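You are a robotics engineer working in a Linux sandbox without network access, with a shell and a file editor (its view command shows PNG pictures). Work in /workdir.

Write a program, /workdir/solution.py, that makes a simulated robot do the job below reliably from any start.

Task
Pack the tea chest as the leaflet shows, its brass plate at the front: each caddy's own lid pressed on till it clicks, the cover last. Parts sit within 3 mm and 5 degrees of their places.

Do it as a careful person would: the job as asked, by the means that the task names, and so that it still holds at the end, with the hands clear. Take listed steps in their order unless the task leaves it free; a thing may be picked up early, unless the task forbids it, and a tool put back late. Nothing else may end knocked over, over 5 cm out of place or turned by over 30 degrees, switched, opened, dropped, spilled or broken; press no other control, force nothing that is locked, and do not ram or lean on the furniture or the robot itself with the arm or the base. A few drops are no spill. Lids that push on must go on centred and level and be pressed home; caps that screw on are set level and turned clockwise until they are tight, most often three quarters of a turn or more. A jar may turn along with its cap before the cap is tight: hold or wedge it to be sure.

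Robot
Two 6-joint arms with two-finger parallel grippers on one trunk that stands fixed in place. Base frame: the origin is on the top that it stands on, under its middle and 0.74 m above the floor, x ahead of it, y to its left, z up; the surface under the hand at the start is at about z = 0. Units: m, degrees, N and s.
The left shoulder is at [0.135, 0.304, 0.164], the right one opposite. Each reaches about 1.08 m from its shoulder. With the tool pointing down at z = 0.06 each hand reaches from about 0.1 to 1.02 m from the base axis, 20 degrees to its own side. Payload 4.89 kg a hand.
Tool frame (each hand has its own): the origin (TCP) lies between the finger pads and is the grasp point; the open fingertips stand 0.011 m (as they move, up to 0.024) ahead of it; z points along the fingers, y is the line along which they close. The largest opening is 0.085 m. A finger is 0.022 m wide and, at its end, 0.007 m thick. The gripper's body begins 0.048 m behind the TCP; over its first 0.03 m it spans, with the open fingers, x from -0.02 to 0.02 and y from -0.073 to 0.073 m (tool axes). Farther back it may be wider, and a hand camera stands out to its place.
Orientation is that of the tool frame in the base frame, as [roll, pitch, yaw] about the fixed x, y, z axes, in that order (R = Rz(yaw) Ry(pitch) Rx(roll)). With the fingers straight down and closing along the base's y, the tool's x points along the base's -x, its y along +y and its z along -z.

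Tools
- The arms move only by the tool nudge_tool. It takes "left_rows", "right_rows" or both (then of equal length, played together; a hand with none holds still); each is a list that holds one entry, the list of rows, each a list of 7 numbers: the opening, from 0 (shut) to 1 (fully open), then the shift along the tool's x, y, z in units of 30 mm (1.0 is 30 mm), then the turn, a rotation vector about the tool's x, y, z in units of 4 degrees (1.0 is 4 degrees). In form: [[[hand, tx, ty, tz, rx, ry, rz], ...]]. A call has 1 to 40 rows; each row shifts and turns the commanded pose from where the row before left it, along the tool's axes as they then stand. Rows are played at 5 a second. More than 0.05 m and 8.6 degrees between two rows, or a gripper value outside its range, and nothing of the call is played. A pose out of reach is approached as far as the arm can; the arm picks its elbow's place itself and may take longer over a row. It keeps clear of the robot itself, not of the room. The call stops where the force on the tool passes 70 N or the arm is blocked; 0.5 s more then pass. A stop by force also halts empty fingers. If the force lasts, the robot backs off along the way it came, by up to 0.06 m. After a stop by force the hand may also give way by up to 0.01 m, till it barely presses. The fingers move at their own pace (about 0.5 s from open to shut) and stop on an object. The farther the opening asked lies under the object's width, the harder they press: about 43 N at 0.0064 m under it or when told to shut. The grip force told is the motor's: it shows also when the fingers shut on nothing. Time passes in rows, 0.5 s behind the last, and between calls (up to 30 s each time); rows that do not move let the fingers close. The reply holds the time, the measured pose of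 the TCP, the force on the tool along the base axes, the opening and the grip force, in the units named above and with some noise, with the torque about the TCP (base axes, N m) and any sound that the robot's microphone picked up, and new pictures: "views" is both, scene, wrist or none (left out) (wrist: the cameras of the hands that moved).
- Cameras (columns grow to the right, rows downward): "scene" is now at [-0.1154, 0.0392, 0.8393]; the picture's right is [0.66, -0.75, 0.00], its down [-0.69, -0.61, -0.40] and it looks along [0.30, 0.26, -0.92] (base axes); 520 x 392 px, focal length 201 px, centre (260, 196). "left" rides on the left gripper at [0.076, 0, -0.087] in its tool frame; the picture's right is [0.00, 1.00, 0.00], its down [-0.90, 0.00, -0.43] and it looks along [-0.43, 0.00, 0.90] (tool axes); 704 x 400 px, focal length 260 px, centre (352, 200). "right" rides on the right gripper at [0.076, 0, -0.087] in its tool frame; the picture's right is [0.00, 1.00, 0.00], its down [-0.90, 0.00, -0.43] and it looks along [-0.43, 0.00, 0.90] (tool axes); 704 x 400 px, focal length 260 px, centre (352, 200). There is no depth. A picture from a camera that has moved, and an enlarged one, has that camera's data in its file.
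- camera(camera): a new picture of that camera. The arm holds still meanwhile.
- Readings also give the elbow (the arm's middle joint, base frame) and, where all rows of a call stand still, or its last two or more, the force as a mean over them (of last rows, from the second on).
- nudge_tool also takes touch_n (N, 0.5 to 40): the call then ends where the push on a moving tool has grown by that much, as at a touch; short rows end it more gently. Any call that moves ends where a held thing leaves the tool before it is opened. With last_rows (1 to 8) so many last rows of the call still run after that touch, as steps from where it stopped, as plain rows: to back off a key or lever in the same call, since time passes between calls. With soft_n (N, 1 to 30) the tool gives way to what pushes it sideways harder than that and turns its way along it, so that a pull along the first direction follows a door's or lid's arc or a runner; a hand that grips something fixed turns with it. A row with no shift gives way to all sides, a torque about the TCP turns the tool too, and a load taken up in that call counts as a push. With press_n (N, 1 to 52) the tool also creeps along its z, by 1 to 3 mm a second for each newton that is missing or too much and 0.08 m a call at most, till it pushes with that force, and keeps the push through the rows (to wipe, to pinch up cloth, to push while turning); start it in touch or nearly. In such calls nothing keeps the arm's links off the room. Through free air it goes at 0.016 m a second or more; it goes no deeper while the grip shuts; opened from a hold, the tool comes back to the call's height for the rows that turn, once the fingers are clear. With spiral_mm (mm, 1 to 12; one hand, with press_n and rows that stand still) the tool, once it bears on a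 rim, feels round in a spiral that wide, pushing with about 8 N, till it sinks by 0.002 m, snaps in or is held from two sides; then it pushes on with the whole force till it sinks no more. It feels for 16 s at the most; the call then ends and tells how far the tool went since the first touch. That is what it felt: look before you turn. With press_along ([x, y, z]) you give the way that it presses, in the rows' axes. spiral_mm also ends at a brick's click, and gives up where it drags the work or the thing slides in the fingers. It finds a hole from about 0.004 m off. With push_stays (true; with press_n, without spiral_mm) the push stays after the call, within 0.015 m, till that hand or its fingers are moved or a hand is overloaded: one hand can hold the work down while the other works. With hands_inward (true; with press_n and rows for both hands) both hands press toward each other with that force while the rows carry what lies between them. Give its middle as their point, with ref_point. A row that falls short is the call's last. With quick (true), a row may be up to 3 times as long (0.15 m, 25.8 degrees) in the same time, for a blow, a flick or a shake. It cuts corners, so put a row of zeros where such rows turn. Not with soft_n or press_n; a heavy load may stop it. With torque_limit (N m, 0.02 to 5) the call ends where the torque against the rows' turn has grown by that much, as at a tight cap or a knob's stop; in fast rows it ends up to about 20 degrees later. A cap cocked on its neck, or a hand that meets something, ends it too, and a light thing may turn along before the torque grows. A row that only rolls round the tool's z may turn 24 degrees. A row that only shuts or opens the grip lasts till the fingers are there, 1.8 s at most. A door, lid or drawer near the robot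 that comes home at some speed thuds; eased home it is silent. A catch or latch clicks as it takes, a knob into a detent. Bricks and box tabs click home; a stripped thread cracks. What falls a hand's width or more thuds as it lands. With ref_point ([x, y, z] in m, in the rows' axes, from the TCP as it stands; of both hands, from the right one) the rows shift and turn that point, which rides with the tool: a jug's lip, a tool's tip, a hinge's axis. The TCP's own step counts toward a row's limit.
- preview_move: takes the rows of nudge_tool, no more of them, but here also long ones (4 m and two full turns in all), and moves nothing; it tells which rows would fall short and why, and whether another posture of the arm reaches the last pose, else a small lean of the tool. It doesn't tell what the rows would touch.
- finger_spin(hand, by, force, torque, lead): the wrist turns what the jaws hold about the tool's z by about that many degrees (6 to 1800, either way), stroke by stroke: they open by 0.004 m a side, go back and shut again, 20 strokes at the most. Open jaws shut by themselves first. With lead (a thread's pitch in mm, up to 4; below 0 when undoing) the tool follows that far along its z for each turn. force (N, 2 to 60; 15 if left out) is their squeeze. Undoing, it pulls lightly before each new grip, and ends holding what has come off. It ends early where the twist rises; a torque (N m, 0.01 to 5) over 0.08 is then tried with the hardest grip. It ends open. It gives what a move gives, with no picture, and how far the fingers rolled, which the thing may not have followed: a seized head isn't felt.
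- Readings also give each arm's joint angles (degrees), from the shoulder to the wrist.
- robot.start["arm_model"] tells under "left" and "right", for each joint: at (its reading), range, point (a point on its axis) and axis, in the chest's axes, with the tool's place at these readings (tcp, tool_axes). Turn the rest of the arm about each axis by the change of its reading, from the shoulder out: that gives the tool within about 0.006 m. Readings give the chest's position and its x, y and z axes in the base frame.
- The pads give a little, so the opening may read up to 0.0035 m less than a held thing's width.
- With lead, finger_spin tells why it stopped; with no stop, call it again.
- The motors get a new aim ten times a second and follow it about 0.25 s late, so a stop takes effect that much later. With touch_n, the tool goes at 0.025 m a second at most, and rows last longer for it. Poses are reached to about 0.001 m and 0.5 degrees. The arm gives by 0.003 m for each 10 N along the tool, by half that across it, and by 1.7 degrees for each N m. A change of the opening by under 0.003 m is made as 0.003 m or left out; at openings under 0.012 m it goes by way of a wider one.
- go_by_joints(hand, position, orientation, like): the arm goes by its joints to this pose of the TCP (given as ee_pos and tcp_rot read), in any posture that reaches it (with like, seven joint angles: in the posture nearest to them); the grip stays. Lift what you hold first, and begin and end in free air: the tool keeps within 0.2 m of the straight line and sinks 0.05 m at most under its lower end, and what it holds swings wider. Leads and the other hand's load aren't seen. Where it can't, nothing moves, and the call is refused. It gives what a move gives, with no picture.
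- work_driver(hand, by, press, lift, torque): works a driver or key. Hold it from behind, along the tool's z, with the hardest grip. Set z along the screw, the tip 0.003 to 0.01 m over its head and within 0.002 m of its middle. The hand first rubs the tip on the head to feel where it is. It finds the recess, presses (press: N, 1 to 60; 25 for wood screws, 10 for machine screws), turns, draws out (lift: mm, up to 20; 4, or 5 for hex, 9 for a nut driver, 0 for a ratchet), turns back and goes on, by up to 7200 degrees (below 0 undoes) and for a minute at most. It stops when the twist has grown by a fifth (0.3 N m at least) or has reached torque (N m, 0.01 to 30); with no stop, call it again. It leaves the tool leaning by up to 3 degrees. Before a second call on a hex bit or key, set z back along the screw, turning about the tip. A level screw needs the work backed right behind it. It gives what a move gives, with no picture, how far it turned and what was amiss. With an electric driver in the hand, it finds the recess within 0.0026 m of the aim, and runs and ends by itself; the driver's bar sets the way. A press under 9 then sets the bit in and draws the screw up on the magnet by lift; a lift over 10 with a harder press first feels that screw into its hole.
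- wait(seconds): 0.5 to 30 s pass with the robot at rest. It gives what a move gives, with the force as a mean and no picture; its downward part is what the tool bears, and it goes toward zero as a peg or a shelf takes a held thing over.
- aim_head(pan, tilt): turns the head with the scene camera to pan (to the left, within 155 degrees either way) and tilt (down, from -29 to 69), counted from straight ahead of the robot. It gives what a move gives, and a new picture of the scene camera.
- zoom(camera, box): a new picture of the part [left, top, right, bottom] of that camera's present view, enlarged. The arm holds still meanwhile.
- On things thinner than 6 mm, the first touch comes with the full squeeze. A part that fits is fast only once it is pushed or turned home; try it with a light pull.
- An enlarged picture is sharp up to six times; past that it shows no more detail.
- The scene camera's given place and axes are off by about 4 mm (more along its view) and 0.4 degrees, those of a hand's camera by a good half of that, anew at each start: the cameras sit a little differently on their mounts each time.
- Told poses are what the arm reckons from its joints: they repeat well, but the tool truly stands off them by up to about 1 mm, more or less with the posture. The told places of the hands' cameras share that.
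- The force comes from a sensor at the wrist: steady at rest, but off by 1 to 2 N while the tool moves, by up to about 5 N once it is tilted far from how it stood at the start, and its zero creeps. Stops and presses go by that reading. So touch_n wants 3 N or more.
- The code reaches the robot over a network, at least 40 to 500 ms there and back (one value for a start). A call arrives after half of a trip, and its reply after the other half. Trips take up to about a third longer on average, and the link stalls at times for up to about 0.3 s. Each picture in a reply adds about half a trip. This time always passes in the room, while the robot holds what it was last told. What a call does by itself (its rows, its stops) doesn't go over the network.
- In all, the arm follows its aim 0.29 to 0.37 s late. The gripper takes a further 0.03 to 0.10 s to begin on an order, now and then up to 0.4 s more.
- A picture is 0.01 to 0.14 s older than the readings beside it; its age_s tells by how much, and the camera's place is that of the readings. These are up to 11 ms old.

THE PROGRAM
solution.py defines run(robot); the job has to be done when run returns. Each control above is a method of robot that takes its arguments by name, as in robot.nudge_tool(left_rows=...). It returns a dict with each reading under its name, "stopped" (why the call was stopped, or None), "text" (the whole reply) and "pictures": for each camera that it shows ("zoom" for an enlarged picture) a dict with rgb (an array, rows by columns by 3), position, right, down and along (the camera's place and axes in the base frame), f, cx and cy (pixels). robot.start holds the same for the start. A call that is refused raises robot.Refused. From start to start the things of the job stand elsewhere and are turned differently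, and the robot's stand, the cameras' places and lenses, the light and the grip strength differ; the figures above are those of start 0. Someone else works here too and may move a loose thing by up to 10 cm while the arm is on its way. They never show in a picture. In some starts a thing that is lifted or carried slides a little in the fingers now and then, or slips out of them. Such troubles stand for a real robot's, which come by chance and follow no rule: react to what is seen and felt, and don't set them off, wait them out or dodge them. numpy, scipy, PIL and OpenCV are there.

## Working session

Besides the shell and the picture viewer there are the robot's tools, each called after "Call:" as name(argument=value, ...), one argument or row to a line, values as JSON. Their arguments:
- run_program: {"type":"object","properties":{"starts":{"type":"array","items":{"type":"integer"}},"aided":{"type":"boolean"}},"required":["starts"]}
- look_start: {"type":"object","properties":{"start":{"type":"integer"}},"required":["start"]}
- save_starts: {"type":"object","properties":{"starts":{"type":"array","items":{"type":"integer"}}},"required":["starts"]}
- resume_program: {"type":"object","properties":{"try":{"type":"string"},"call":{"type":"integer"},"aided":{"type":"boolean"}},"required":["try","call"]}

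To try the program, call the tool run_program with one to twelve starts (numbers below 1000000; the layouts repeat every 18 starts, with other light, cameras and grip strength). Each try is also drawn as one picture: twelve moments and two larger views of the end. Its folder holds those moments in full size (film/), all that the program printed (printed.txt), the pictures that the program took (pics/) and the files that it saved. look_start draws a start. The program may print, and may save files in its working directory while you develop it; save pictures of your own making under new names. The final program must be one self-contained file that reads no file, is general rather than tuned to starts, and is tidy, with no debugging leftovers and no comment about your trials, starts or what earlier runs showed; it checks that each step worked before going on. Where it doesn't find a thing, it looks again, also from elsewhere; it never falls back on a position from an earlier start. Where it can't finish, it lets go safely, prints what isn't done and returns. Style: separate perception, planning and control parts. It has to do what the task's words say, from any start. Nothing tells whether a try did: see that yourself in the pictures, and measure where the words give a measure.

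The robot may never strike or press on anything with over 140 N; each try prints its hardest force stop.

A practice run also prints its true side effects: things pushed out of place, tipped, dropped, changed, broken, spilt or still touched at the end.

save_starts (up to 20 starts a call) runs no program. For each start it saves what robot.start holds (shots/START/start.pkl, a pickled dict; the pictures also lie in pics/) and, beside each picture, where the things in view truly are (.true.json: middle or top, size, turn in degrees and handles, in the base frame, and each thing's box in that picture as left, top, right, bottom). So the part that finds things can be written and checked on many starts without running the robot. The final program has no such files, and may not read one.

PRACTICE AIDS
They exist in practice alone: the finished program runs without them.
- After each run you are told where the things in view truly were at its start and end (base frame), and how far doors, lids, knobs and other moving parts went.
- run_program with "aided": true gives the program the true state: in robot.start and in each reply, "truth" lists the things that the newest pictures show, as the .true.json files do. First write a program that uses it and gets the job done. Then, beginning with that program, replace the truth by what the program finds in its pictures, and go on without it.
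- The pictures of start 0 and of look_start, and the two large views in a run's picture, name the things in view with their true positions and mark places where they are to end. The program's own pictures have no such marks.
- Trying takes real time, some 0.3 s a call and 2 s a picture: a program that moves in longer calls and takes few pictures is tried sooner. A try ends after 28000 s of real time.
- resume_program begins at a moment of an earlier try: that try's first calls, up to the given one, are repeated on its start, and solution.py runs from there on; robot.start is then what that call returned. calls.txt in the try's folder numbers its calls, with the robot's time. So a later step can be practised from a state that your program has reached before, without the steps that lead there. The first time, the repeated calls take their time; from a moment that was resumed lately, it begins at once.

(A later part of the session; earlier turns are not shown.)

```bash
cd /workdir; cat src/70_job.py | cut -c1-200
```

```text
# ---------------------------------------------------------------- the job

SURVEY_HEIGHT = 0.36
ABOVE_FINGERS = (138, 0, 566, 243)      # the part of a hand's picture that the fingers leave free
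ATTEMPTS = 10       # at each step of the job
MOVES = 7           # of things in one attempt


@dataclass
class Move:
    """An arm's carry of a thing to a seat, which is given in the axes of a named base or of the table."""
    name: str
    arm: Arm
    carry: Carry
    base: str | None
    seat: np.ndarray
    onward: "Move" = None           # the other arm's move, if that one takes the thing over in the air
    in_hand: np.ndarray = None      # the thing's pose in the tool's axes, once it is held
    tries: int = 0


class Job:
    """What is known of the table, and the steps that pack the chest."""

    def __init__(self, robot):
        self.arms = [Arm(robot, "left"), Arm(robot, "right")]
        self.refused = robot.Refused
        self.things = {}
        self.astray = {}        # for each thing that is not where it was, the stations left to look from
        self.failed_picks = []  # where the fingertips were
        self.misses = 0         # grasps that have failed in a row
        self.move = None        # the one whose thing is in a hand
        self.labels_read = set()
        self.leaves = {}        # each caddy's pattern of tea leaves, as seen along with its label
        self.packed = set()     # let go of in the chest
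        self.home = set()       # and felt or heard to be right down

    # ------------------------------------------------------------ the arms

    def other(self, arm):
        return self.arms[arm is self.arms[0]]

    def arms_for(self, *points):
        """The arms that may work at these points, the better suited first.

        Once the cover is on the arms don't change over: a shoulder could sweep against its knob.
        """
        def trouble(arm):
            distances = [arm.reach.distance(point) for point in points]
            shooing = self.other(arm).reach.station_clear_of(points) > max(self.other(arm).station, 1)
            return (sum(max(0.27 - d, d - 0.84, 0) for d in distances)
                    + 0.02 * (arm is not self.arm) + 0.04 * shooing + 0.3 * arm.holds())

        arms = [self.arm] if "cover" in self.packed else sorted(self.arms, key=trouble)
        return [arm for arm in arms if all(0.11 < arm.reach.distance(point) < 0.97 for point in points)]

    def take(self, arm, *points):
        """Make an arm the working one, with the other one out of its way."""
        self.other(arm).park(self.other(arm).reach.station_clear_of(points))
        arm.come_back()
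        self.arm = arm

    def visit(self, arm, tools, most=12):
        """Fly to each of these poses that the arm can reach, giving up after so many that it cannot."""
        for tool in tools:
            if room(hand_at(tool, arm.WIDEST), self.obstacles(arm)) < 0.008 or any(
                    room(thing, arm.reach.body(tool)) < 0.003 for thing in self.others()):
                continue
            if not arm.holds():
                arm.opening = arm.WIDEST
            if arm.try_to_fly(tool):
                yield tool
            elif (most := most - 1) == 0:
                return

    def views_from_all_sides(self, arm, thing, yaw=0.0, detail=None, framing=CLOSE):
        """Pictures of a thing from ever new sides, none of them edge-on to the detail that matters."""
        taken = []
        fresh = (tool for tool in viewpoints(arm.reach, thing.middle, yaw, framing)
                 if all(abs(wrap(yaw_of(tool) - before)) > 55 for before in taken)
                 and not edge_on(apply(tool, HAND_CAMERA[:3, 3]), detail or thing))
        for tool in self.visit(arm, fresh):
            taken.append(yaw_of(tool))
            yield arm.look_at(thing, detail or thing) if framing is CLOSE else arm.picture(ABOVE_FINGERS)

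    def calibrate(self, arm):
        """Learn once how this arm's camera sits on its mount, from pictures of the chest."""
        chest = self.things["chest"]
        if arm.mount_error is not None or arm.reach.distance(chest.place) > 0.97:
            return
        self.take(arm, chest.place)
        views = list(islice(self.views_from_all_sides(arm, chest), 3))
        found = mount_error_from(views, chest, self.others("chest"))
        if found is None:
            self.lose("chest")
        arm.mount_error = found[0]
        self.note("chest", found[1])

    # ------------------------------------------------------------ knowing where things are

    def others(self, *names):
        return [thing for name, thing in self.things.items() if name not in names]

    def pose_of(self, name):
        return self.things[name].pose if name else np.eye(4)

    def obstacles(self, arm, but=None, points=()):
        """The things on the table, and the other arm's shoulder once it has made room at these points."""
        idle = self.other(arm)
        station = max(idle.station, idle.reach.station_clear_of(points))
        return self.others(but) + idle.reach.body(idle.reach.parked(station))

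    def note(self, name, thing):
        """Keep a thing's new pose. What is packed moves with the chest."""
        if name == "chest":
            change = thing.pose @ inv(self.things[name].pose)
            for packed in self.packed:
                self.things[packed] = self.things[packed].at(change @ self.things[packed].pose)
            for arm in self.arms:
                arm.reach.backdrop = thing.place[0] + LEAFLETS_BEHIND_CHEST
        self.things[name] = thing
        for arm in self.arms:
            arm.travel_height = max(TRAVEL_HEIGHT, *(other.points[:, 2].max() + 0.045 for other in self.others()))

    def survey(self, spot, yaw):
        """A wide picture from high above a spot, in a list that is empty if no arm gets there."""
        tool = hand_pose((*spot, SURVEY_HEIGHT), yaw)
        for arm in self.arms_for(tool[:3, 3]):
            self.take(arm, tool[:3, 3])
            for _ in self.visit(arm, [tool]):
                return [arm.picture(ABOVE_FINGERS)]
        return []

    def search(self, names, near=None):
        """Look over the table until all these things are found, first round a point if one is given."""
        stations = [] if near is None else [(near[:2], yaw) for yaw in (0, 70, -70)]
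        census, found = Census(names, self.others(*names)), {}
        stations += [(spot, yaw) for yaw in (0, 70) for spot in SURVEY_SPOTS]
        for visited, (spot, yaw) in enumerate(stations):
            if len(found) == len(names) and (near is not None or visited >= MAIN_SPOTS):
                break
            for view in self.survey(spot, yaw):
                census.add(view)
            found = census.identify()
        for name, thing in found.items():
            before = self.things.setdefault(name, thing)
            turned = wrap(yaw_of(thing.pose) - yaw_of(before.pose), 180)
            self.note(name, thing.at(upright(*thing.place[:2], 0, yaw_of(before.pose) + turned)))
            self.labels_read.discard(name)
        if len(found) < len(names):
            raise Setback("not found: " + ", ".join(name for name in names if name not in found))

    def mislay(self, name):
        """Note that a thing has to be looked for."""
        self.astray.setdefault(name, search_stations(self.things[name], self.things["chest"]))
        self.labels_read.discard(name)

    def lose(self, name):
        """Begin the step anew, for a thing is not where it was."""
        self.mislay(name)
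        raise Setback(f"the {name} was not where it had been")

    def find_astray(self):
        """Find what has fallen or was moved, and also the neighbours that have gone with it."""
        for name in sorted(self.astray.keys() - self.packed, key=lambda name: (name != "chest", name)):
            if self.things[name].kind in (CHEST, FULL_RACK):
                self.search([name], self.things[name].place)
            else:
                missing = []
                if not any(self.locate(name, *station, missing) for station in self.astray[name]):
                    raise Setback(f"the {name} is nowhere to be seen")
                for neighbour in list(missing):
                    self.locate(neighbour, self.things[neighbour], 0, [])
            del self.astray[name]

    def locate(self, name, guess, yaw, missing):
        """Look for a thing in any attitude round a guess, from afar and then from near; tell if it was found.

        The names of other things that the last pictures show to be out of place are left in missing.
        """
        for framing, aside, radius, convincing in ((WIDE, 0, 0.2, 1), (CLOSE, 0, 0.05, 0.72), (CLOSE, 45, 0.05, 0.65)):
            views = list(islice(self.views_of(guess, yaw + aside, framing=framing), 3))
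            missing[:] = [other for other in self.loose_in(views) if other != name and not self.refit(views, other, 3)]
            guess = len(views) > 1 and find_anyhow(views, guess, paint_of(name), radius, self.others(name, *missing))
            if not guess:
                break
            if guess.support > convincing:
                self.note(name, guess)
                self.labels_read.discard(name)
                missing[:] = [other for other in missing if not self.refit(views, other, 3)]
                return True
        return False

    def loose_in(self, views):
        """The names of the loose, standing things that two of these pictures show."""
        return [name for name, thing in self.things.items() if name not in ("chest", "rack", *self.packed) and thing.stands
                and sum(view.shows(thing.points).mean() > 0.8 for view in views) > 1]

    def refit(self, views, name, leeway, along=None, rise=0.0):
        """Bring a thing's pose up to date from pictures, and tell whether it was there.

        It may have moved so many mm across, along and upward.
        """
        thing = self.things[name]
        loose = looseness(leeway, leeway if along is None else along, rise, yaw=0 if thing.kind in ROUND else leeway / 2)
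        fitted = fit(views, thing, loose, self.others(name), thing.pose if thing.stands else pose(thing.middle))
        there = fitted is not None and fitted.support > LEAST_SUPPORT[thing.kind]
        if there:
            self.note(name, fitted)
        return there

    def views_of(self, thing, yaw=0.0, detail=None, framing=CLOSE, also=()):
        """Pictures of a thing from one side after another, by whichever arm can take them.

        None is edge-on to the detail that matters. An arm that can also work at further points goes first.
        """
        for arm in dict.fromkeys([*self.arms_for(thing.middle, *also), *self.arms_for(thing.middle)]):
            self.calibrate(arm)
            self.take(arm, thing.middle)
            yield from self.views_from_all_sides(arm, thing, yaw, detail, framing)

    def find_front(self):
        """Turn the chest's own axes so that its brass plate is at their front."""
        for half_turn in (0, 180):
            self.note("chest", self.things["chest"].at(self.pose_of("chest") @ upright(0, 0, 0, half_turn)))
            plate = Thing(PLATE, self.pose_of("chest"))
            views = (view for aside in (-0.09, 0, 0.09)
                     for view in self.views_of(plate.at(plate.pose @ upright(0, aside)), yaw_of(plate.pose), plate))
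            if any(shows_plate(view, self.things["chest"]) for view in islice(views, 2)):
                return
        self.mislay("chest")
        raise Setback("the brass plate was not seen")

    def sort_out_rack(self):
        """Tell the dividers in the rack apart."""
        for view in islice(self.views_of(self.things["rack"], yaw_of(self.pose_of("rack"))), 3):
            found = dividers_in_rack(view, self.others("rack"))
            if found:
                self.things.update(zip(("rack", *(part.name for part in LEAFLET[:3])), found))
                return
        self.lose("rack")

    def examine(self, name):
        """Look closely at a standing thing: its place, its colour and a caddy's label."""
        thing, seen_from = self.things[name], []
        facing = yaw_of(thing.pose) if thing.kind in DIVIDERS else 0
        for earlier, view in enumerate(islice(self.views_of(thing, facing, also=[self.things["chest"].place]), 4)):
            if self.refit([view], name, 4):
                if thing.kind in ROUND and not seen_from:
                    self.check_colour(view, name)
                seen_from.append(unit(view.eye - self.things[name].place))
                if thing.kind is not CADDY or name in self.labels_read or self.read_label(view, name):
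                    return
            elif earlier and not seen_from:
                break
        if not seen_from:
            self.lose(name)
        blank_side = np.degrees(np.arctan2(*np.sum(seen_from, axis=0)[1::-1]))
        self.things[name] = self.things[name].at(upright(*self.things[name].place, blank_side))

    def check_colour(self, view, name):
        thing = self.things[name]
        thing.misfits = (thing.misfits + colour_misfits(view, thing)) / 2
        loose = {key: other for key, other in self.things.items() if other.kind is thing.kind and key not in self.packed}
        self.things.update(renamed_by_paint(loose))
        self.labels_read -= {key for key in loose if self.things[key] is not loose[key]}
        if self.things[name] is not thing:
            raise Setback("that one has another colour")

    def read_label(self, view, name):
        caddy = self.things[name]
        yaw = label_yaw(view, caddy, self.others(name))
        if yaw is not None:
            self.things[name] = caddy.at(upright(*caddy.place, yaw))
            self.labels_read.add(name)
            self.leaves[name] = leaves_of(view, self.things[name])
        return yaw is not None

    # ------------------------------------------------------------ moving things

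    def chooser(self, arm, name, points):
        return Chooser(arm.reach, self.obstacles(arm, name, points), self.failed_picks)

    def plan(self, name, base, seats, grips):
        """A move that takes a thing to one of these seats, or None."""
        thing, base_pose = self.things[name], self.pose_of(base)
        goals = [base_pose @ seat for seat in seats]
        points = [thing.middle, *(goal[:3, 3] for goal in goals[:1])]
        for arm in self.arms_for(*points):
            for carry in islice(self.chooser(arm, name, points).carries(thing, goals, grips), 40):
                self.calibrate(arm)
                self.take(arm, *points)
                if arm.can_make(carry):
                    return Move(name, arm, carry, base, inv(base_pose) @ carry.goal)
        return None

    def plan_relay(self, name, base, seats):
        """A move that takes a thing to one of these seats by way of both hands, or None."""
        thing, base_pose = self.things[name], self.pose_of(base)
< truncated lines 303-362 >
...ms), key=lambda reach: abs(reach.distance(point) - 0.55))
                   for point in (self.things[name].place, self.things["chest"].place)]
        moves = (self.plan_stop(name, None, [patch @ seat for seat in seats])
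                 for patch in islice(self.bare_patches(name, seats, nearest, keep_off), 4))
        return next(filter(None, moves), None)

    def options(self, part):
        """Moves for a part, the better first: to its seat, to where it stands free, or of what is in its way."""
        name, thing = part.name, self.things[part.name]
        yield self.plan_to_seat(part)
        yield self.plan_twin_to_seat(part)
        if thing.kind in DIVIDERS:
            yield self.plan_stop(name, "rack", seats_in_rack(thing, self.things["rack"], self.others(name, "rack")))
        elif can_be_gripped(thing, self.others(name)):
            yield self.plan_to_table(name)
        space = working_space(thing)
        crowding = {key: room(other, [space]) for key, other in self.things.items()
                    if other.kind in (*ROUND, COVER) and key not in (name, *self.packed)}
        for neighbour in sorted(crowding, key=crowding.get):
            if crowding[neighbour] < 0.01:
                yield self.plan_to_table(neighbour, keep_off=[space])

    def grasp(self, move):
        """Close the fingers on a thing, after a last look from just above it."""
        name, arm, grip = move.name, move.arm, move.carry.grip
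        arm.opening = grip.opening
        self.failed_picks.append(grip.fingertips(self.things[name]))        # until it has worked
        near = backed_off(move.carry.pick, APPROACH)
        arm.fly(at_height(near, max(near[2, 3], 0.105)))
        thing = self.things[name]
        seen_edge_on = thing.kind in DIVIDERS and thing.stands
        if not self.refit([arm.look_at(thing)], name, 2, along=0.3 if seen_edge_on else None):
            self.lose(name)
        move.carry = replace(move.carry, thing=self.things[name])
        near = backed_off(move.carry.pick, APPROACH)
        try:
            arm.go(at_height(near, arm.aim[2, 3]))
            arm.go(near, touch_n=6)
            arm.close_on(move.carry.pick, grip)
        except Setback:
            self.misses += 1
            self.mislay(name)
            arm.let_go(grip.opening)
            raise
        self.misses = 0
        self.failed_picks.pop()
        move.in_hand = centred_between_fingers(inv(arm.tool) @ self.pose_of(name) @ grip.righting, grip)
        self.move = move

    def fetch(self, part):
        """Take a part in hand for its seat or, if no arm can carry it there, begin a detour."""
        if not self.things[part.name].stands:
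            self.mislay(part.name)
        self.find_astray()
        if self.things[part.name].stands:
            self.examine(part.name)
        elif self.misses > 2 and self.nudge_free(part.name, (0.045, 0.03)):
            return
        move = next(filter(None, self.options(part)), None)
        if move:
            self.grasp(move)
        elif not self.nudge_free(part.name, (0.015, 0.03, 0.045)):
            self.mislay(part.name)
            raise Setback("no arm can carry it")

    def nudge_free(self, name, distances):
        """Push a divider out of a corner, by the first of these distances that will do; tell whether an arm could."""
        divider = self.things[name]
        for arm in self.arms_for(divider.middle) if divider.kind in DIVIDERS else ():
            for start, end in islice(self.chooser(arm, name, [divider.middle]).nudges(divider, distances), 12):
                self.take(arm, divider.middle)
                if arm.try_to_fly(at_height(start, 0.12)):
                    self.misses = 0
                    self.mislay(name)
                    nudge(arm, start, end)
                    arm.rise()
                    return True
        return False

    def goal(self):
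        return self.pose_of(self.move.base) @ self.move.seat

    def measure_load(self, *also_shown):
        """See how the load sits in the hand, and give the picture."""
        move, arm = self.move, self.move.arm
        thing = self.things[move.name].at(arm.tool @ move.in_hand)
        view = arm.look_at(thing, *also_shown)
        held = fit_held(view, thing, arm.tool)
        if held is None:
            raise Setback(f"the {move.name} was not seen in the hand")
        self.things[move.name], move.in_hand = held, inv(arm.tool) @ held.pose
        return view

    def hand_over(self):
        """Pass the load to the other hand, in free air."""
        move, onward = self.move, self.move.onward
        giver, taker, grip = move.arm, onward.arm, onward.carry.grip
        giver.rise(move.carry.height)
        self.take(giver, MEETING_POINT)
        giver.fly(move.carry.drop, move.carry.height)
        self.measure_load()
        pick = grip.pick(self.things[move.name])
        taker.come_back()
        taker.opening = grip.opening
        taker.fly(backed_off(pick, 2 * APPROACH))
        try:
            taker.go(backed_off(pick, APPROACH))
            taker.close_on(pick, grip)
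        except Setback:
            taker.let_go(grip.opening, 2 * APPROACH)
            raise
        onward.in_hand = centred_between_fingers(inv(taker.tool) @ self.pose_of(move.name), grip)
        self.move = onward
        giver.let_go(move.carry.grip.release_opening, 2 * APPROACH)
        self.take(taker, MEETING_POINT)

    def bring_over(self):
        """Carry the load to where the camera sees both it and its goal, and measure both there."""
        move, goal = self.move, self.goal()
        arm, height = move.arm, move.carry.height
        arm.rise(height)
        self.take(arm, goal[:3, 3])
        above = at_height(goal @ move.carry.grip.tool, height + 0.015)
        ahead = shifted(above, *(-0.035 * unit(above[:2, 0])))
        if not any(arm.try_to_fly(tool, height) for tool in (ahead, above) if np.isfinite(arm.reach.strain(tool))):
            raise Setback("its goal is out of reach")
        view = self.measure_load(self.things[move.base] if move.base else self.things[move.name].at(goal))
        if move.base and not self.refit([view], move.base, 2, rise=0.7 * (move.base == "chest")) and move.base != "rack":
            self.lose("chest")

    def set_down(self, goal, rims=()):
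        """Lower the load to a goal and let go of it. Tell how far above the goal it came to rest."""
        move, arm = self.move, self.move.arm
        arm.go(at_height(goal @ inv(move.in_hand), min(arm.aim[2, 3], move.carry.height)))
        arm.sounds = ""
        height = Feeler(arm, self.things[move.name].kind, move.in_hand, goal).lower(rims)
        self.release(goal)
        return height

    def release(self, resting_pose):
        move, arm = self.move, self.move.arm
        self.note(move.name, self.things[move.name].at(resting_pose))
        self.move = None
        arm.follow(line(arm.aim, at_height(arm.aim, arm.tool[2, 3] - 0.0005)))
        arm.let_go(move.carry.grip.release_opening)

    def deliver(self):
        """Take the load to its goal. After two failures it is put down, to be gripped afresh."""
        move = self.move
        kind = move.carry.thing.kind
        move.tries += 1
        if move.tries > 2:
            self.put_down()
        elif move.onward:
            self.hand_over()
        else:
            self.bring_over()
            height = self.set_down(self.goal(), {None: (), "rack": (BARS,)}.get(move.base, RIMS[kind]))
            if move.base not in (None, "rack"):
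                self.packed.add(move.name)
                if move.arm.heard_click() or (kind is not LID and height < SEATED_WITHIN) or kind is CADDY:
                    self.home.add(move.name)

    def put_down(self):
        """Put the load back where it stood or, if it did not stand anywhere, on bare table."""
        move, arm = self.move, self.move.arm
        origin = move.carry.thing
        self.failed_picks.append(move.carry.grip.fingertips(origin))
        goal, rims = origin.pose, (BARS,) if origin.kind in DIVIDERS else ()
        if not origin.stands:
            seat = stood(origin.kind, FINGERS_DOWN @ move.in_hand[:3, :3])
            patch = next(self.bare_patches(move.name, [seat], [arm.reach]), None)
            goal, rims = at_height(goal, min(goal[2, 3], 0.05)) if patch is None else patch @ seat, ()
        self.take(arm, goal[:3, 3])
        arm.fly(at_height(goal @ inv(move.in_hand), move.carry.height), move.carry.height)
        self.leave(goal, rims)
        self.mislay(move.name)

    def leave(self, goal, rims=()):
        """Set the load down, and let go of it even if it comes to rest short of its goal."""
        try:
            self.set_down(goal, rims)
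        except Setback:
            if not (self.move and self.move.arm.holds()):
                raise
            self.release(self.move.arm.tool @ self.move.in_hand)

    def press_home(self, part):
        """Press a lid until it clicks, or push another part down until its top is where it belongs."""
        thing = self.things[part.name]
        top = apply(thing.pose, (0, 0, part.kind.points[:, 2].max()))
        for arm in self.arms_for(top):
            self.take(arm, top)
            for tool in pressing_poses(arm.reach, top, yaw_of(arm.tool))[:12]:
                lift = 0.02 if part.kind is LID else 0.035
                if arm.try_to_fly(shifted(tool, dz=lift), tool[2, 3] + lift):
                    height = press_down(arm, tool, (15, 25, 35, 45, 52) if part.kind is LID else (10,))
                    arm.rise()
                    if arm.heard_click() if part.kind is LID else height < SEATED_WITHIN:
                        self.home.add(part.name)
                        return
                    self.unpack(part)
                    raise Setback("it did not go home")
        raise Setback("no arm can press it")

    def unpack(self, part):
        self.packed.discard(part.name)
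        self.home.discard(part.name)
        self.mislay(part.name)

    def centre(self, part):
        """Set a caddy right in its cell. One with a lid is shifted by that."""
        as_it_is_turned = (inv(self.pose_of("chest")) @ self.pose_of(part.name))[:3, :3]
        seat = pose(part.seat[:3, 3], as_it_is_turned) if part.kind is LID else part.seat
        move = self.plan(part.name, "chest", [seat], GRIPS[part.kind])
        if not move:
            raise Setback("no arm can centre it")
        self.grasp(move)
        move.arm.rise(move.arm.aim[2, 3] + 0.003)
        self.leave(self.goal())

    def miss_from_seat(self, part):
        """By how many mm a packed part misses its seat, or degrees if that is more for a caddy; None if it is not seen."""
        name = part.name
        for view in islice(self.views_of(self.things["chest"], 30, self.things[name]), 3):
            if part.kind is COVER or self.refit([view], "chest", 2, rise=0.7):
                seat, askew = self.pose_of("chest") @ part.seat, 0
                self.things[name] = self.things[name].at(at_height(self.pose_of(name), seat[2, 3]))
                if self.refit([view], name, 1.5, along=0 if part.kind in DIVIDERS else None):
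                    if part.kind is CADDY:
                        self.things[name] = turned_by_leaves(view, self.things[name], self.leaves[name])
                        askew = abs(wrap(yaw_of(self.pose_of(name)) - yaw_of(seat)))
                    return max(apart(self.pose_of(name), seat) / MM, askew)
        return None

    def check_seated(self, part):
        """Look at a packed part, and set it right or have it packed anew. A lid that has clicked stays on."""
        for tolerance in (1.8, 2.2, 2.6) if part.kind in ROUND else (2.6,):
            miss = self.miss_from_seat(part)
            if part.kind is LID if miss is None else miss < tolerance:
                return
            if miss is None or part.kind not in ROUND:
                self.unpack(part)
                break
            self.centre(part)
        raise Setback("it was not seen in its seat")

    # ------------------------------------------------------------ the whole job

    def take_stock(self):
        names = ["chest", "rack", *(part.name for part in LEAFLET if part.kind not in DIVIDERS)]
        self.find_astray()
        unknown = [name for name in names if name not in self.things]
        if unknown:
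            for arm in self.arms if "chest" in self.things else ():
                self.calibrate(arm)
            self.search(unknown)
        self.find_front()
        self.sort_out_rack()

    def install(self, part):
        """Go on with a part from whatever state it is in, until it is seen in its seat."""
        for _ in range(MOVES):
            if not self.move and part.name not in self.packed:
                self.fetch(part)
            if self.move:
                self.find_astray()
                self.deliver()
        if part.name not in self.packed:
            raise Setback("it did not get to its seat")
        if part.name not in self.home:
            self.press_home(part)
        self.check_seated(part)

    def recover(self):
        """Bring the working hand up into free air, and note it if its load has slipped out."""
        move = self.move
        if move and not move.arm.holds():
            slipped = move.arm.tool @ move.in_hand
            beneath = [place for place in (move.carry.thing.pose, self.goal())
                       if apart(place, slipped) < 0.01 and place[2, 3] < 0.1]
            self.things[move.name] = self.things[move.name].at([*beneath, upright(*slipped[:2, 3])][0])
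            self.mislay(move.name)
            self.move = None
        for arm in self.arms:
            arm.rise(self.move.carry.height if self.move and arm is move.arm else None)

    def persist(self, title, step, *arguments):
        """Try a step until it works, and tell whether it did."""
        for _ in range(ATTEMPTS):
            try:
                self.recover()
                step(*arguments)
                return True
            except (Setback, self.refused) as setback:
                print(f"{title}: {setback}")
        return False

    def withdraw(self):
        if self.move:
            self.put_down()
        self.arm.opening = Arm.WIDEST
        self.arm.rise(0.3)

    def pack(self):
        """Follow the leaflet, with a second look at the lids before the cover hides them."""
        lids = [part for part in LEAFLET if part.kind is LID]
        steps = [*LEAFLET[:-1], *lids, LEAFLET[-1]]
        if self.persist("taking stock", self.take_stock):
            while steps and self.persist(steps[0].name, self.install, steps[0]):
                del steps[0]
        self.persist("withdrawing", self.withdraw)
        if steps:
            print("Not done:", ", ".join(part.name for part in LEAFLET if part in steps))
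        else:
            print("The tea chest is packed.")


def run(robot):
    Job(robot).pack()
```

```bash
cd /workdir; sed -n 298,366p src/70_job.py | cut -c1-200; cat src/60_control.py | cut -c1-200
```

```text
        return None

    def plan_relay(self, name, base, seats):
        """A move that takes a thing to one of these seats by way of both hands, or None."""
        thing, base_pose = self.things[name], self.pose_of(base)
        goals = [base_pose @ seat for seat in seats]
        for giver in self.arms_for(thing.middle) if goals else ():
            arms = giver, self.other(giver), giver
            choosers = [self.chooser(arm, name, [thing.middle, goals[0][:3, 3]]) for arm in arms[:2]]
            for chain in relays(*choosers, thing, goals, spare_grips(thing.kind)):
                for arm in arms[1:]:
                    self.calibrate(arm)
                self.take(giver, thing.middle)
                if all(arm.can_make(carry) for arm, carry in zip(arms, chain)):
                    move = Move(name, arms[len(chain) - 1], chain[-1], base, inv(base_pose) @ chain[-1].goal)
                    for arm, carry in reversed(list(zip(arms, chain[:-1]))):
                        move = Move(name, arm, carry, None, carry.goal, onward=move)
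                    return move
        return None

    def plan_stop(self, name, base, seats):
        """A move that stands a thing at one of these seats by whatever grips, or None."""
        thing = self.things[name]
        gentle = [grip for grip in spare_grips(thing.kind) if grip.way[2] < -0.8 and abs(grip.pick(thing)[2, 0]) < 0.6]
        return (thing.stands and self.plan(name, base, seats, GRIPS[thing.kind]) or self.plan(name, base, seats, gentle)
                or thing.kind is not COVER and self.plan_relay(name, base, seats) or None)

    def plan_to_seat(self, part):
        if not self.things[part.name].stands or (part.kind is CADDY and part.name not in self.labels_read):
            return None
        base = part.name.replace("lid", "caddy") if part.kind is LID else "chest"
        seat = upright(0, 0, 0.05) if part.kind is LID else part.seat
        seats = [seat @ upright(0, 0, 0, yaw) for yaw in same_looking_turns(part.kind)]
        return self.plan(part.name, base, seats, GRIPS[part.kind])

    def plan_twin_to_seat(self, part):
        """The short dividers are alike: where the first has fallen, the second may take its place."""
        names = [name for name, thing in self.things.items() if thing.kind is SHORT and name not in self.packed]
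        thing = self.things[part.name]
        if part.name not in names or len(names) < 2 or thing.stands or room(thing, [working_space(self.things["chest"])]) < 0:
            return None
        twins = [self.things[name] for name in names]
        self.things.update(zip(names, twins[::-1]))
        move = self.plan_to_seat(part)
        if not move:
            self.things.update(zip(names, twins))
        return move

    def bare_patches(self, name, seats, reaches, keep_off=()):
        """Patches of table with room for a thing at these seats, that are seen to be bare; the best first."""
        views, given = [], []
        obstacles = [*self.others(name), *keep_off]
        for patch in islice(free_patches(self.things[name], seats, self.things["chest"], reaches, obstacles), 600):
            if any(apart(patch.pose, before) < 0.05 for before in given):
                continue
            if not any(view.frames(footprint(patch)).all() for view in views):
                views += self.survey(patch.place[:2] + (0.05, 0), 0)
            if any(is_bare(view, patch, self.others()) for view in views):
                given.append(patch.pose)
                yield patch.pose

    def plan_to_table(self, name, keep_off=()):
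        """A move that stands a thing on bare table, where it is easier to get at; or None."""
        seats = seats_on_table(self.things[name])
        nearest = [min((arm.reach for arm in self.arms), key=lambda reach: abs(reach.distance(point) - 0.55))
                   for point in (self.things[name].place, self.things["chest"].place)]
        moves = (self.plan_stop(name, None, [patch @ seat for seat in seats])
                 for patch in islice(self.bare_patches(name, seats, nearest, keep_off), 4))
        return next(filter(None, moves), None)


# ---------------------------------------------------------------- control

class Setback(Exception):
    """A step went wrong in a way that a fresh look and another try may mend."""


class Arm:
    """One arm with its gripper and its camera."""
    WIDEST = 0.085
    PICTURE = np.array([704.0, 400.0])

    def __init__(self, robot, side):
        self.robot, self.side, self.reach = robot, side, Reach(side)
        self.mount_error = None
        self.opening = self.WIDEST
        self.station = 0        # where it is parked, if it is
        self.travel_height = TRAVEL_HEIGHT
        self.sounds = ""
        self.posture = [float(angle) for angle in robot.start[f"{side}_joint angles"]]
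        self.read(robot.start)
        self.aim, self.aim_known = self.tool, True      # the commanded pose, reckoned from the rows

    def read(self, reply):
        def own(name):
            return reply.get(f"{self.side}_{name}")

        self.tool = pose(own("ee_pos"), Rotation.from_euler("xyz", own("tcp_rot"), degrees=True).as_matrix())
        self.gap = own("finger_gap")
        self.force = np.array(own("wrist_force") if own("mean force") is None else own("mean force"))
        self.torque = np.array(own("wrist_torque"))
        self.sounds += str(reply.get("heard") or "")

    def rows(self, poses):
        steps = [inv(before) @ after for before, after in zip([self.aim, *poses], poses)]
        rows = [[min(self.opening / self.WIDEST, 1), *step[:3, 3] / 0.03,
                 *np.degrees(rotation_vector(step[:3, :3])) / 4] for step in steps]
        return {f"{self.side}_rows": [np.array(rows).tolist()]}

    def can_follow(self, legs):
        """Whether the arm could run through these legs of poses, clear of the robot itself."""
        thinned = ([tool for leg in legs for tool in leg[::-stride][::-1]] for stride in range(1, 20))
        poses = next(poses for poses in thinned if len(poses) <= 40)
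        return not poses or "every row is in reach" in self.robot.preview_move(**self.rows(poses))["text"]

    def can_make(self, carry):
        """Whether the arm could come to a carry's pick, make the carry, and draw back after it."""
        near, clear = backed_off(carry.pick, APPROACH), backed_off(carry.drop, APPROACH)
        return self.can_follow([*self.route(near), line(near, carry.pick), *carry.route(self.reach), line(carry.drop, clear)])

    def follow(self, poses, **options):
        """Run through poses, and tell why the arm stopped early if it did."""
        for first in range(0, len(poses), 40):
            batch = poses[first:first + 40]
            reply = self.robot.nudge_tool(**self.rows(batch), **options)
            self.read(reply)
            fell_short = self.aim_known and norm(self.tool[:3, 3] - batch[-1][:3, 3]) > 0.012
            if reply["stopped"] or fell_short or "press_n" in options:
                self.aim, self.aim_known = self.tool, False
                return reply["stopped"] or ("it fell short" if fell_short else None)
            self.aim = self.tool if "out of reach" in reply["text"] else batch[-1]
        return None

    def run(self, poses, **options):
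        stopped = self.follow(poses, **options)
        if stopped:
            raise Setback(f"the {self.side} arm stopped: {stopped}")

    def go(self, target, rest=0, **options):
        """Move in a straight line, then stand still for some rows."""
        self.run(line(self.aim, target) + [target] * rest, **options)

    def get_clear(self, target):
        """Go straight into free air. There the readings tell the aim, if a stop or a press left it unknown."""
        self.go(target, rest=0 if self.aim_known else 3)
        if not self.aim_known:
            self.aim, self.aim_known = self.tool, True

    def rise(self, height=None):
        self.get_clear(at_height(self.aim, max(self.aim[2, 3], height or self.travel_height)))

    def route(self, target, height=None):
        return self.reach.route(self.aim, target, height or self.travel_height)

    def fly(self, target, height=None):
        """Go to a pose through free air, and there bring the reckoned aim nearer to the readings."""
        self.run([tool for leg in self.route(target, height) for tool in leg] + [target])
        slip = inv(self.aim) @ self.tool
        self.aim = self.aim @ twist(0.3 * np.r_[slip[:3, 3], rotation_vector(slip[:3, :3])])

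    def try_to_fly(self, target, height=None):
        possible = self.can_follow(self.route(target, height))
        if possible:
            self.fly(target, height)
        return possible

    def go_by_joints(self, target):
        """Go to a pose to which the usual route is barred, and arrive in the usual posture."""
        self.rise(0.22)
        angles = Rotation.from_matrix(target[:3, :3]).as_euler("xyz", degrees=True)
        self.read(self.robot.go_by_joints(hand=self.side, position=target[:3, 3].tolist(),
                                          orientation=angles.tolist(), like=self.posture))
        self.aim, self.aim_known = self.tool, False
        self.get_clear(target)

    def park(self, station):
        """Turn away from the work, at least as far as this station."""
        while self.station < station:
            target = self.reach.parked(self.station + 1)
            if not self.try_to_fly(target):
                self.go_by_joints(target)
            self.station += 1

    def come_back(self):
        while self.station > 1:
            self.fly(self.reach.parked(self.station - 1))
            self.station -= 1
        self.station = 0

    def set_opening(self, opening):
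        self.opening = opening
        self.run([self.aim])

    def close_on(self, pick, grip):
        """Slide the open fingers round a thing and shut them."""
        if grip.grounded:
            touched = self.follow(line(self.aim, shifted(pick, dz=-0.005)), touch_n=3)
            if self.tool[2, 3] > pick[2, 3] + 0.005:
                raise Setback("the fingers met something on the way down")
            if touched and abs(pick[2, 1]) > 0.03:
                self.follow(line(self.aim, levelled(self.aim, grip.opening)), touch_n=3)
            advance = fingertip_reach(grip.width) - fingertip_reach(grip.opening)
            self.go(shifted(self.aim, dz=advance if touched else 0))
        else:
            self.go(pick, touch_n=6)
        self.set_opening(0)
        if not max(grip.width - 0.004, 0.002) < self.gap < grip.width + 0.003:
            raise Setback("the fingers did not close on it")

    def let_go(self, opening, distance=APPROACH):
        """Open the fingers, and draw them out along their length."""
        self.set_opening(opening)
        self.get_clear(backed_off(self.aim, distance))

    def holds(self):
        return self.opening == 0 and self.gap > 0.002

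    def heard_click(self):
        return "snap" in self.sounds or "click" in self.sounds

    def picture(self, box):
        reply = self.robot.zoom(camera=self.side, box=[float(edge) for edge in box])
        return View(reply["pictures"]["zoom"], hand_at(self.tool, self.gap),
                    np.zeros(6) if self.mount_error is None else self.mount_error)

    def look_at(self, *things):
        """A picture enlarged round these things."""
        seen = apply(inv(self.tool @ HAND_CAMERA), np.vstack([thing.points for thing in things]))
        pixels = np.clip(self.PICTURE / 2 + FOCAL_LENGTH * seen[:, :2] / seen[:, 2:], 0, self.PICTURE)
        low, high = pixels.min(axis=0) - 18, pixels.max(axis=0) + 18
        half = self.PICTURE / 2 * np.clip(((high - low) / self.PICTURE).max(), 0.42, 1)
        middle = np.clip((low + high) / 2, half, self.PICTURE - half)
        return self.picture([*(middle - half), *(middle + half)])


# Heights above its seat at which a part may catch on a rim of the chest, a caddy or the rack.
LIP, RIBS, BARS = 0.033, 0.0285, 0.014
RIMS = {LONG: (LIP, RIBS), SHORT: (0.044, LIP, RIBS, 0.022), CADDY: (0.044,), LID: (0.010,), COVER: (0.008,)}
SEATED_WITHIN = 0.0028
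JAMMED_WITHIN = 0.018       # a divider that is held askew jams in its grooves, and comes free once it is let go of


class Feeler:
    """Lowers a held part toward its seat in small steps, and reads the force after each."""
    STEP = 1.0 * MM
    CAUGHT = 2.0

    def __init__(self, arm, kind, in_hand, seat):
        self.arm, self.kind, self.in_hand, self.seat = arm, kind, in_hand, seat
        self.axes = turn("z", np.degrees(np.arctan2(seat[1, 0], seat[0, 0])))       # level, with the seat's x
        self.aside, self.height, self.tilt = np.zeros(2), 0.0, 0.0
        self.unloaded = self.force = np.zeros(3)

    def tool(self):
        above_seat = shifted(self.seat, *self.axes @ (*self.aside, self.height))
        return above_seat @ pose(axes=turn("x", self.tilt)) @ inv(self.in_hand)

    def feel(self, rest=2, **options):
        """Go to the pose that is set, and tell how hard the part is pushed up there."""
        arm, target = self.arm, self.tool()
        arm.follow(line(arm.aim, target) + [target] * rest, **options)
        if not arm.holds():
            raise Setback("it left the fingers")
        self.force = arm.force @ self.axes - self.unloaded
        return self.force[2]

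    def height_now(self):
        return self.height + self.arm.tool[2, 3] - self.tool()[2, 3]

    def lower(self, rims):
        """Lower the part past these rims until it rests, and tell how far above its seat that is."""
        self.height = max(rims, default=0) + 0.008
        self.feel(rest=4)
        self.unloaded = self.force
        if LIP in rims:
            self.dip_one_end([rim for rim in rims if rim > LIP])
        for rim in rims:
            self.pass_rim(rim)
        self.height = 0.001
        self.feel(touch_n=5)
        self.height = self.height_now() - 0.002
        while self.feel() < 3.2 and self.height > -0.012:
            self.height -= 0.002
        highest = JAMMED_WITHIN if LIP in rims else SEATED_WITHIN if rims == RIMS[COVER] else 0.007
        if not -0.008 < self.height_now() < highest:
            raise Setback(f"it came to rest {self.height_now() / MM:.0f} mm above its seat")
        return self.height_now()

    def dip_one_end(self, rims_above):
        """Bring a divider in aslant, until its lower end meets the chest's wall, and then level it."""
        rise, level = 0.004, (LIP + RIBS) / 2
        slant = np.degrees(rise / self.kind.points[:, 1].max())
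        end = 1 if inv(self.in_hand)[1, 3] > 0 else -1
        self.aside[1], self.tilt = -0.004 * end, -slant * end
        for rim in rims_above:
            self.pass_rim(rim)
        self.height = level + rise
        while self.feel() > self.CAUGHT and self.height < LIP + 2 * rise:
            self.height += self.STEP
        before = self.force[1]
        while (before - self.force[1]) * end < 1.3 and self.aside[1] * end < 0.0045:
            self.aside[1] += self.STEP * end
            self.feel()
        if (before - self.force[1]) * end < 1.3:
            self.aside[1] = 0
        self.height, self.tilt = self.height - rise, 0.0
        self.feel()

    def pass_rim(self, rim):
        """Creep past a rim, feeling round for the way in wherever the part catches."""
        steps_left = 8 if self.kind in ROUND else 24
        while self.height > rim - 0.0034:
            self.height = min(self.height - 1.2 * MM, rim)
            while (push := self.feel()) > 5.5 and self.height < rim + 0.006:
                self.height += self.STEP
            caught_at = self.aside
            for step in self.steps_round()[:steps_left] if push > self.CAUGHT else ():
                self.aside, steps_left = caught_at + step, steps_left - 1
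                if self.feel() < push / 2:
                    break
            if self.force[2] > max(self.CAUGHT, push / 2):
                raise Setback("it caught on a rim")
            self.aside = self.aside + 0.5 * self.STEP * np.trunc(np.clip(self.force[:2] / 1.5, -1, 1))

    def steps_round(self):
        """Steps aside from where the part is caught, the likelier ways in first."""
        hint = 0.2 * np.clip(self.force[:2], -1, 1)
        at_groove = RIBS - 0.004 < self.height < LIP - 0.004 or self.height < BARS + 0.003
        effort = (1, 2.5) if self.kind in DIVIDERS and at_groove else (1, 1)
        steps = np.array([step for step in product(range(-3, 4), repeat=2) if any(step)])
        return self.STEP * steps[np.argsort(norm(steps * effort, axis=1) - steps @ hint)]


def press_down(arm, tool, forces):
    """Press straight down at this pose with each force in turn until a click, and tell the height reached."""
    arm.set_opening(0)
    arm.sounds = ""
    arm.follow(line(arm.aim, shifted(tool, dz=-0.002)), touch_n=4)
    down = (arm.aim[:3, :3].T @ (0, 0, -1)).tolist()
    for force in forces:
        arm.follow([arm.aim] * 6, press_n=force, press_along=down)
        if arm.heard_click():
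            break
    return arm.tool[2, 3] - tool[2, 3]


def nudge(arm, start, end):
    """Come down beside a thing with the shut fingertips, and push it along."""
    arm.set_opening(0)
    if arm.follow(line(arm.aim, shifted(start, dz=-0.002)), touch_n=3):
        arm.go(shifted(arm.aim, dz=0.0015))
    arm.follow(line(arm.aim, shifted(arm.aim, *(end - start)[:3, 3])), touch_n=8)
    arm.follow(line(arm.aim, shifted(arm.aim, *0.005 * unit((start - end)[:3, 3]))))
```

```bash
cd /workdir; grep -n -i "blocked\|near the other" runs/049_*/log.txt runs/047_*/log.txt | cut -c1-260 | head -20
```

```text
runs/049_start108/log.txt:597:[573 878s]    stopped stopped in row 5 (left hand): the arm was blocked (arm near the other arm); the commanded pose is now the meas heard None gap 0.0108 0.0851
runs/049_start108/log.txt:598:[573 878s] SETBACK miss_from_seat the right arm stopped: stopped in row 5 (left hand): the arm was blocked (arm near the other arm); the commanded pose is now the measured one
runs/049_start108/log.txt:599:[573 878s] SETBACK check_seated the right arm stopped: stopped in row 5 (left hand): the arm was blocked (arm near the other arm); the commanded pose is now the measured one
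runs/049_start108/log.txt:600:[573 878s] SETBACK install the right arm stopped: stopped in row 5 (left hand): the arm was blocked (arm near the other arm); the commanded pose is now the measured one
```

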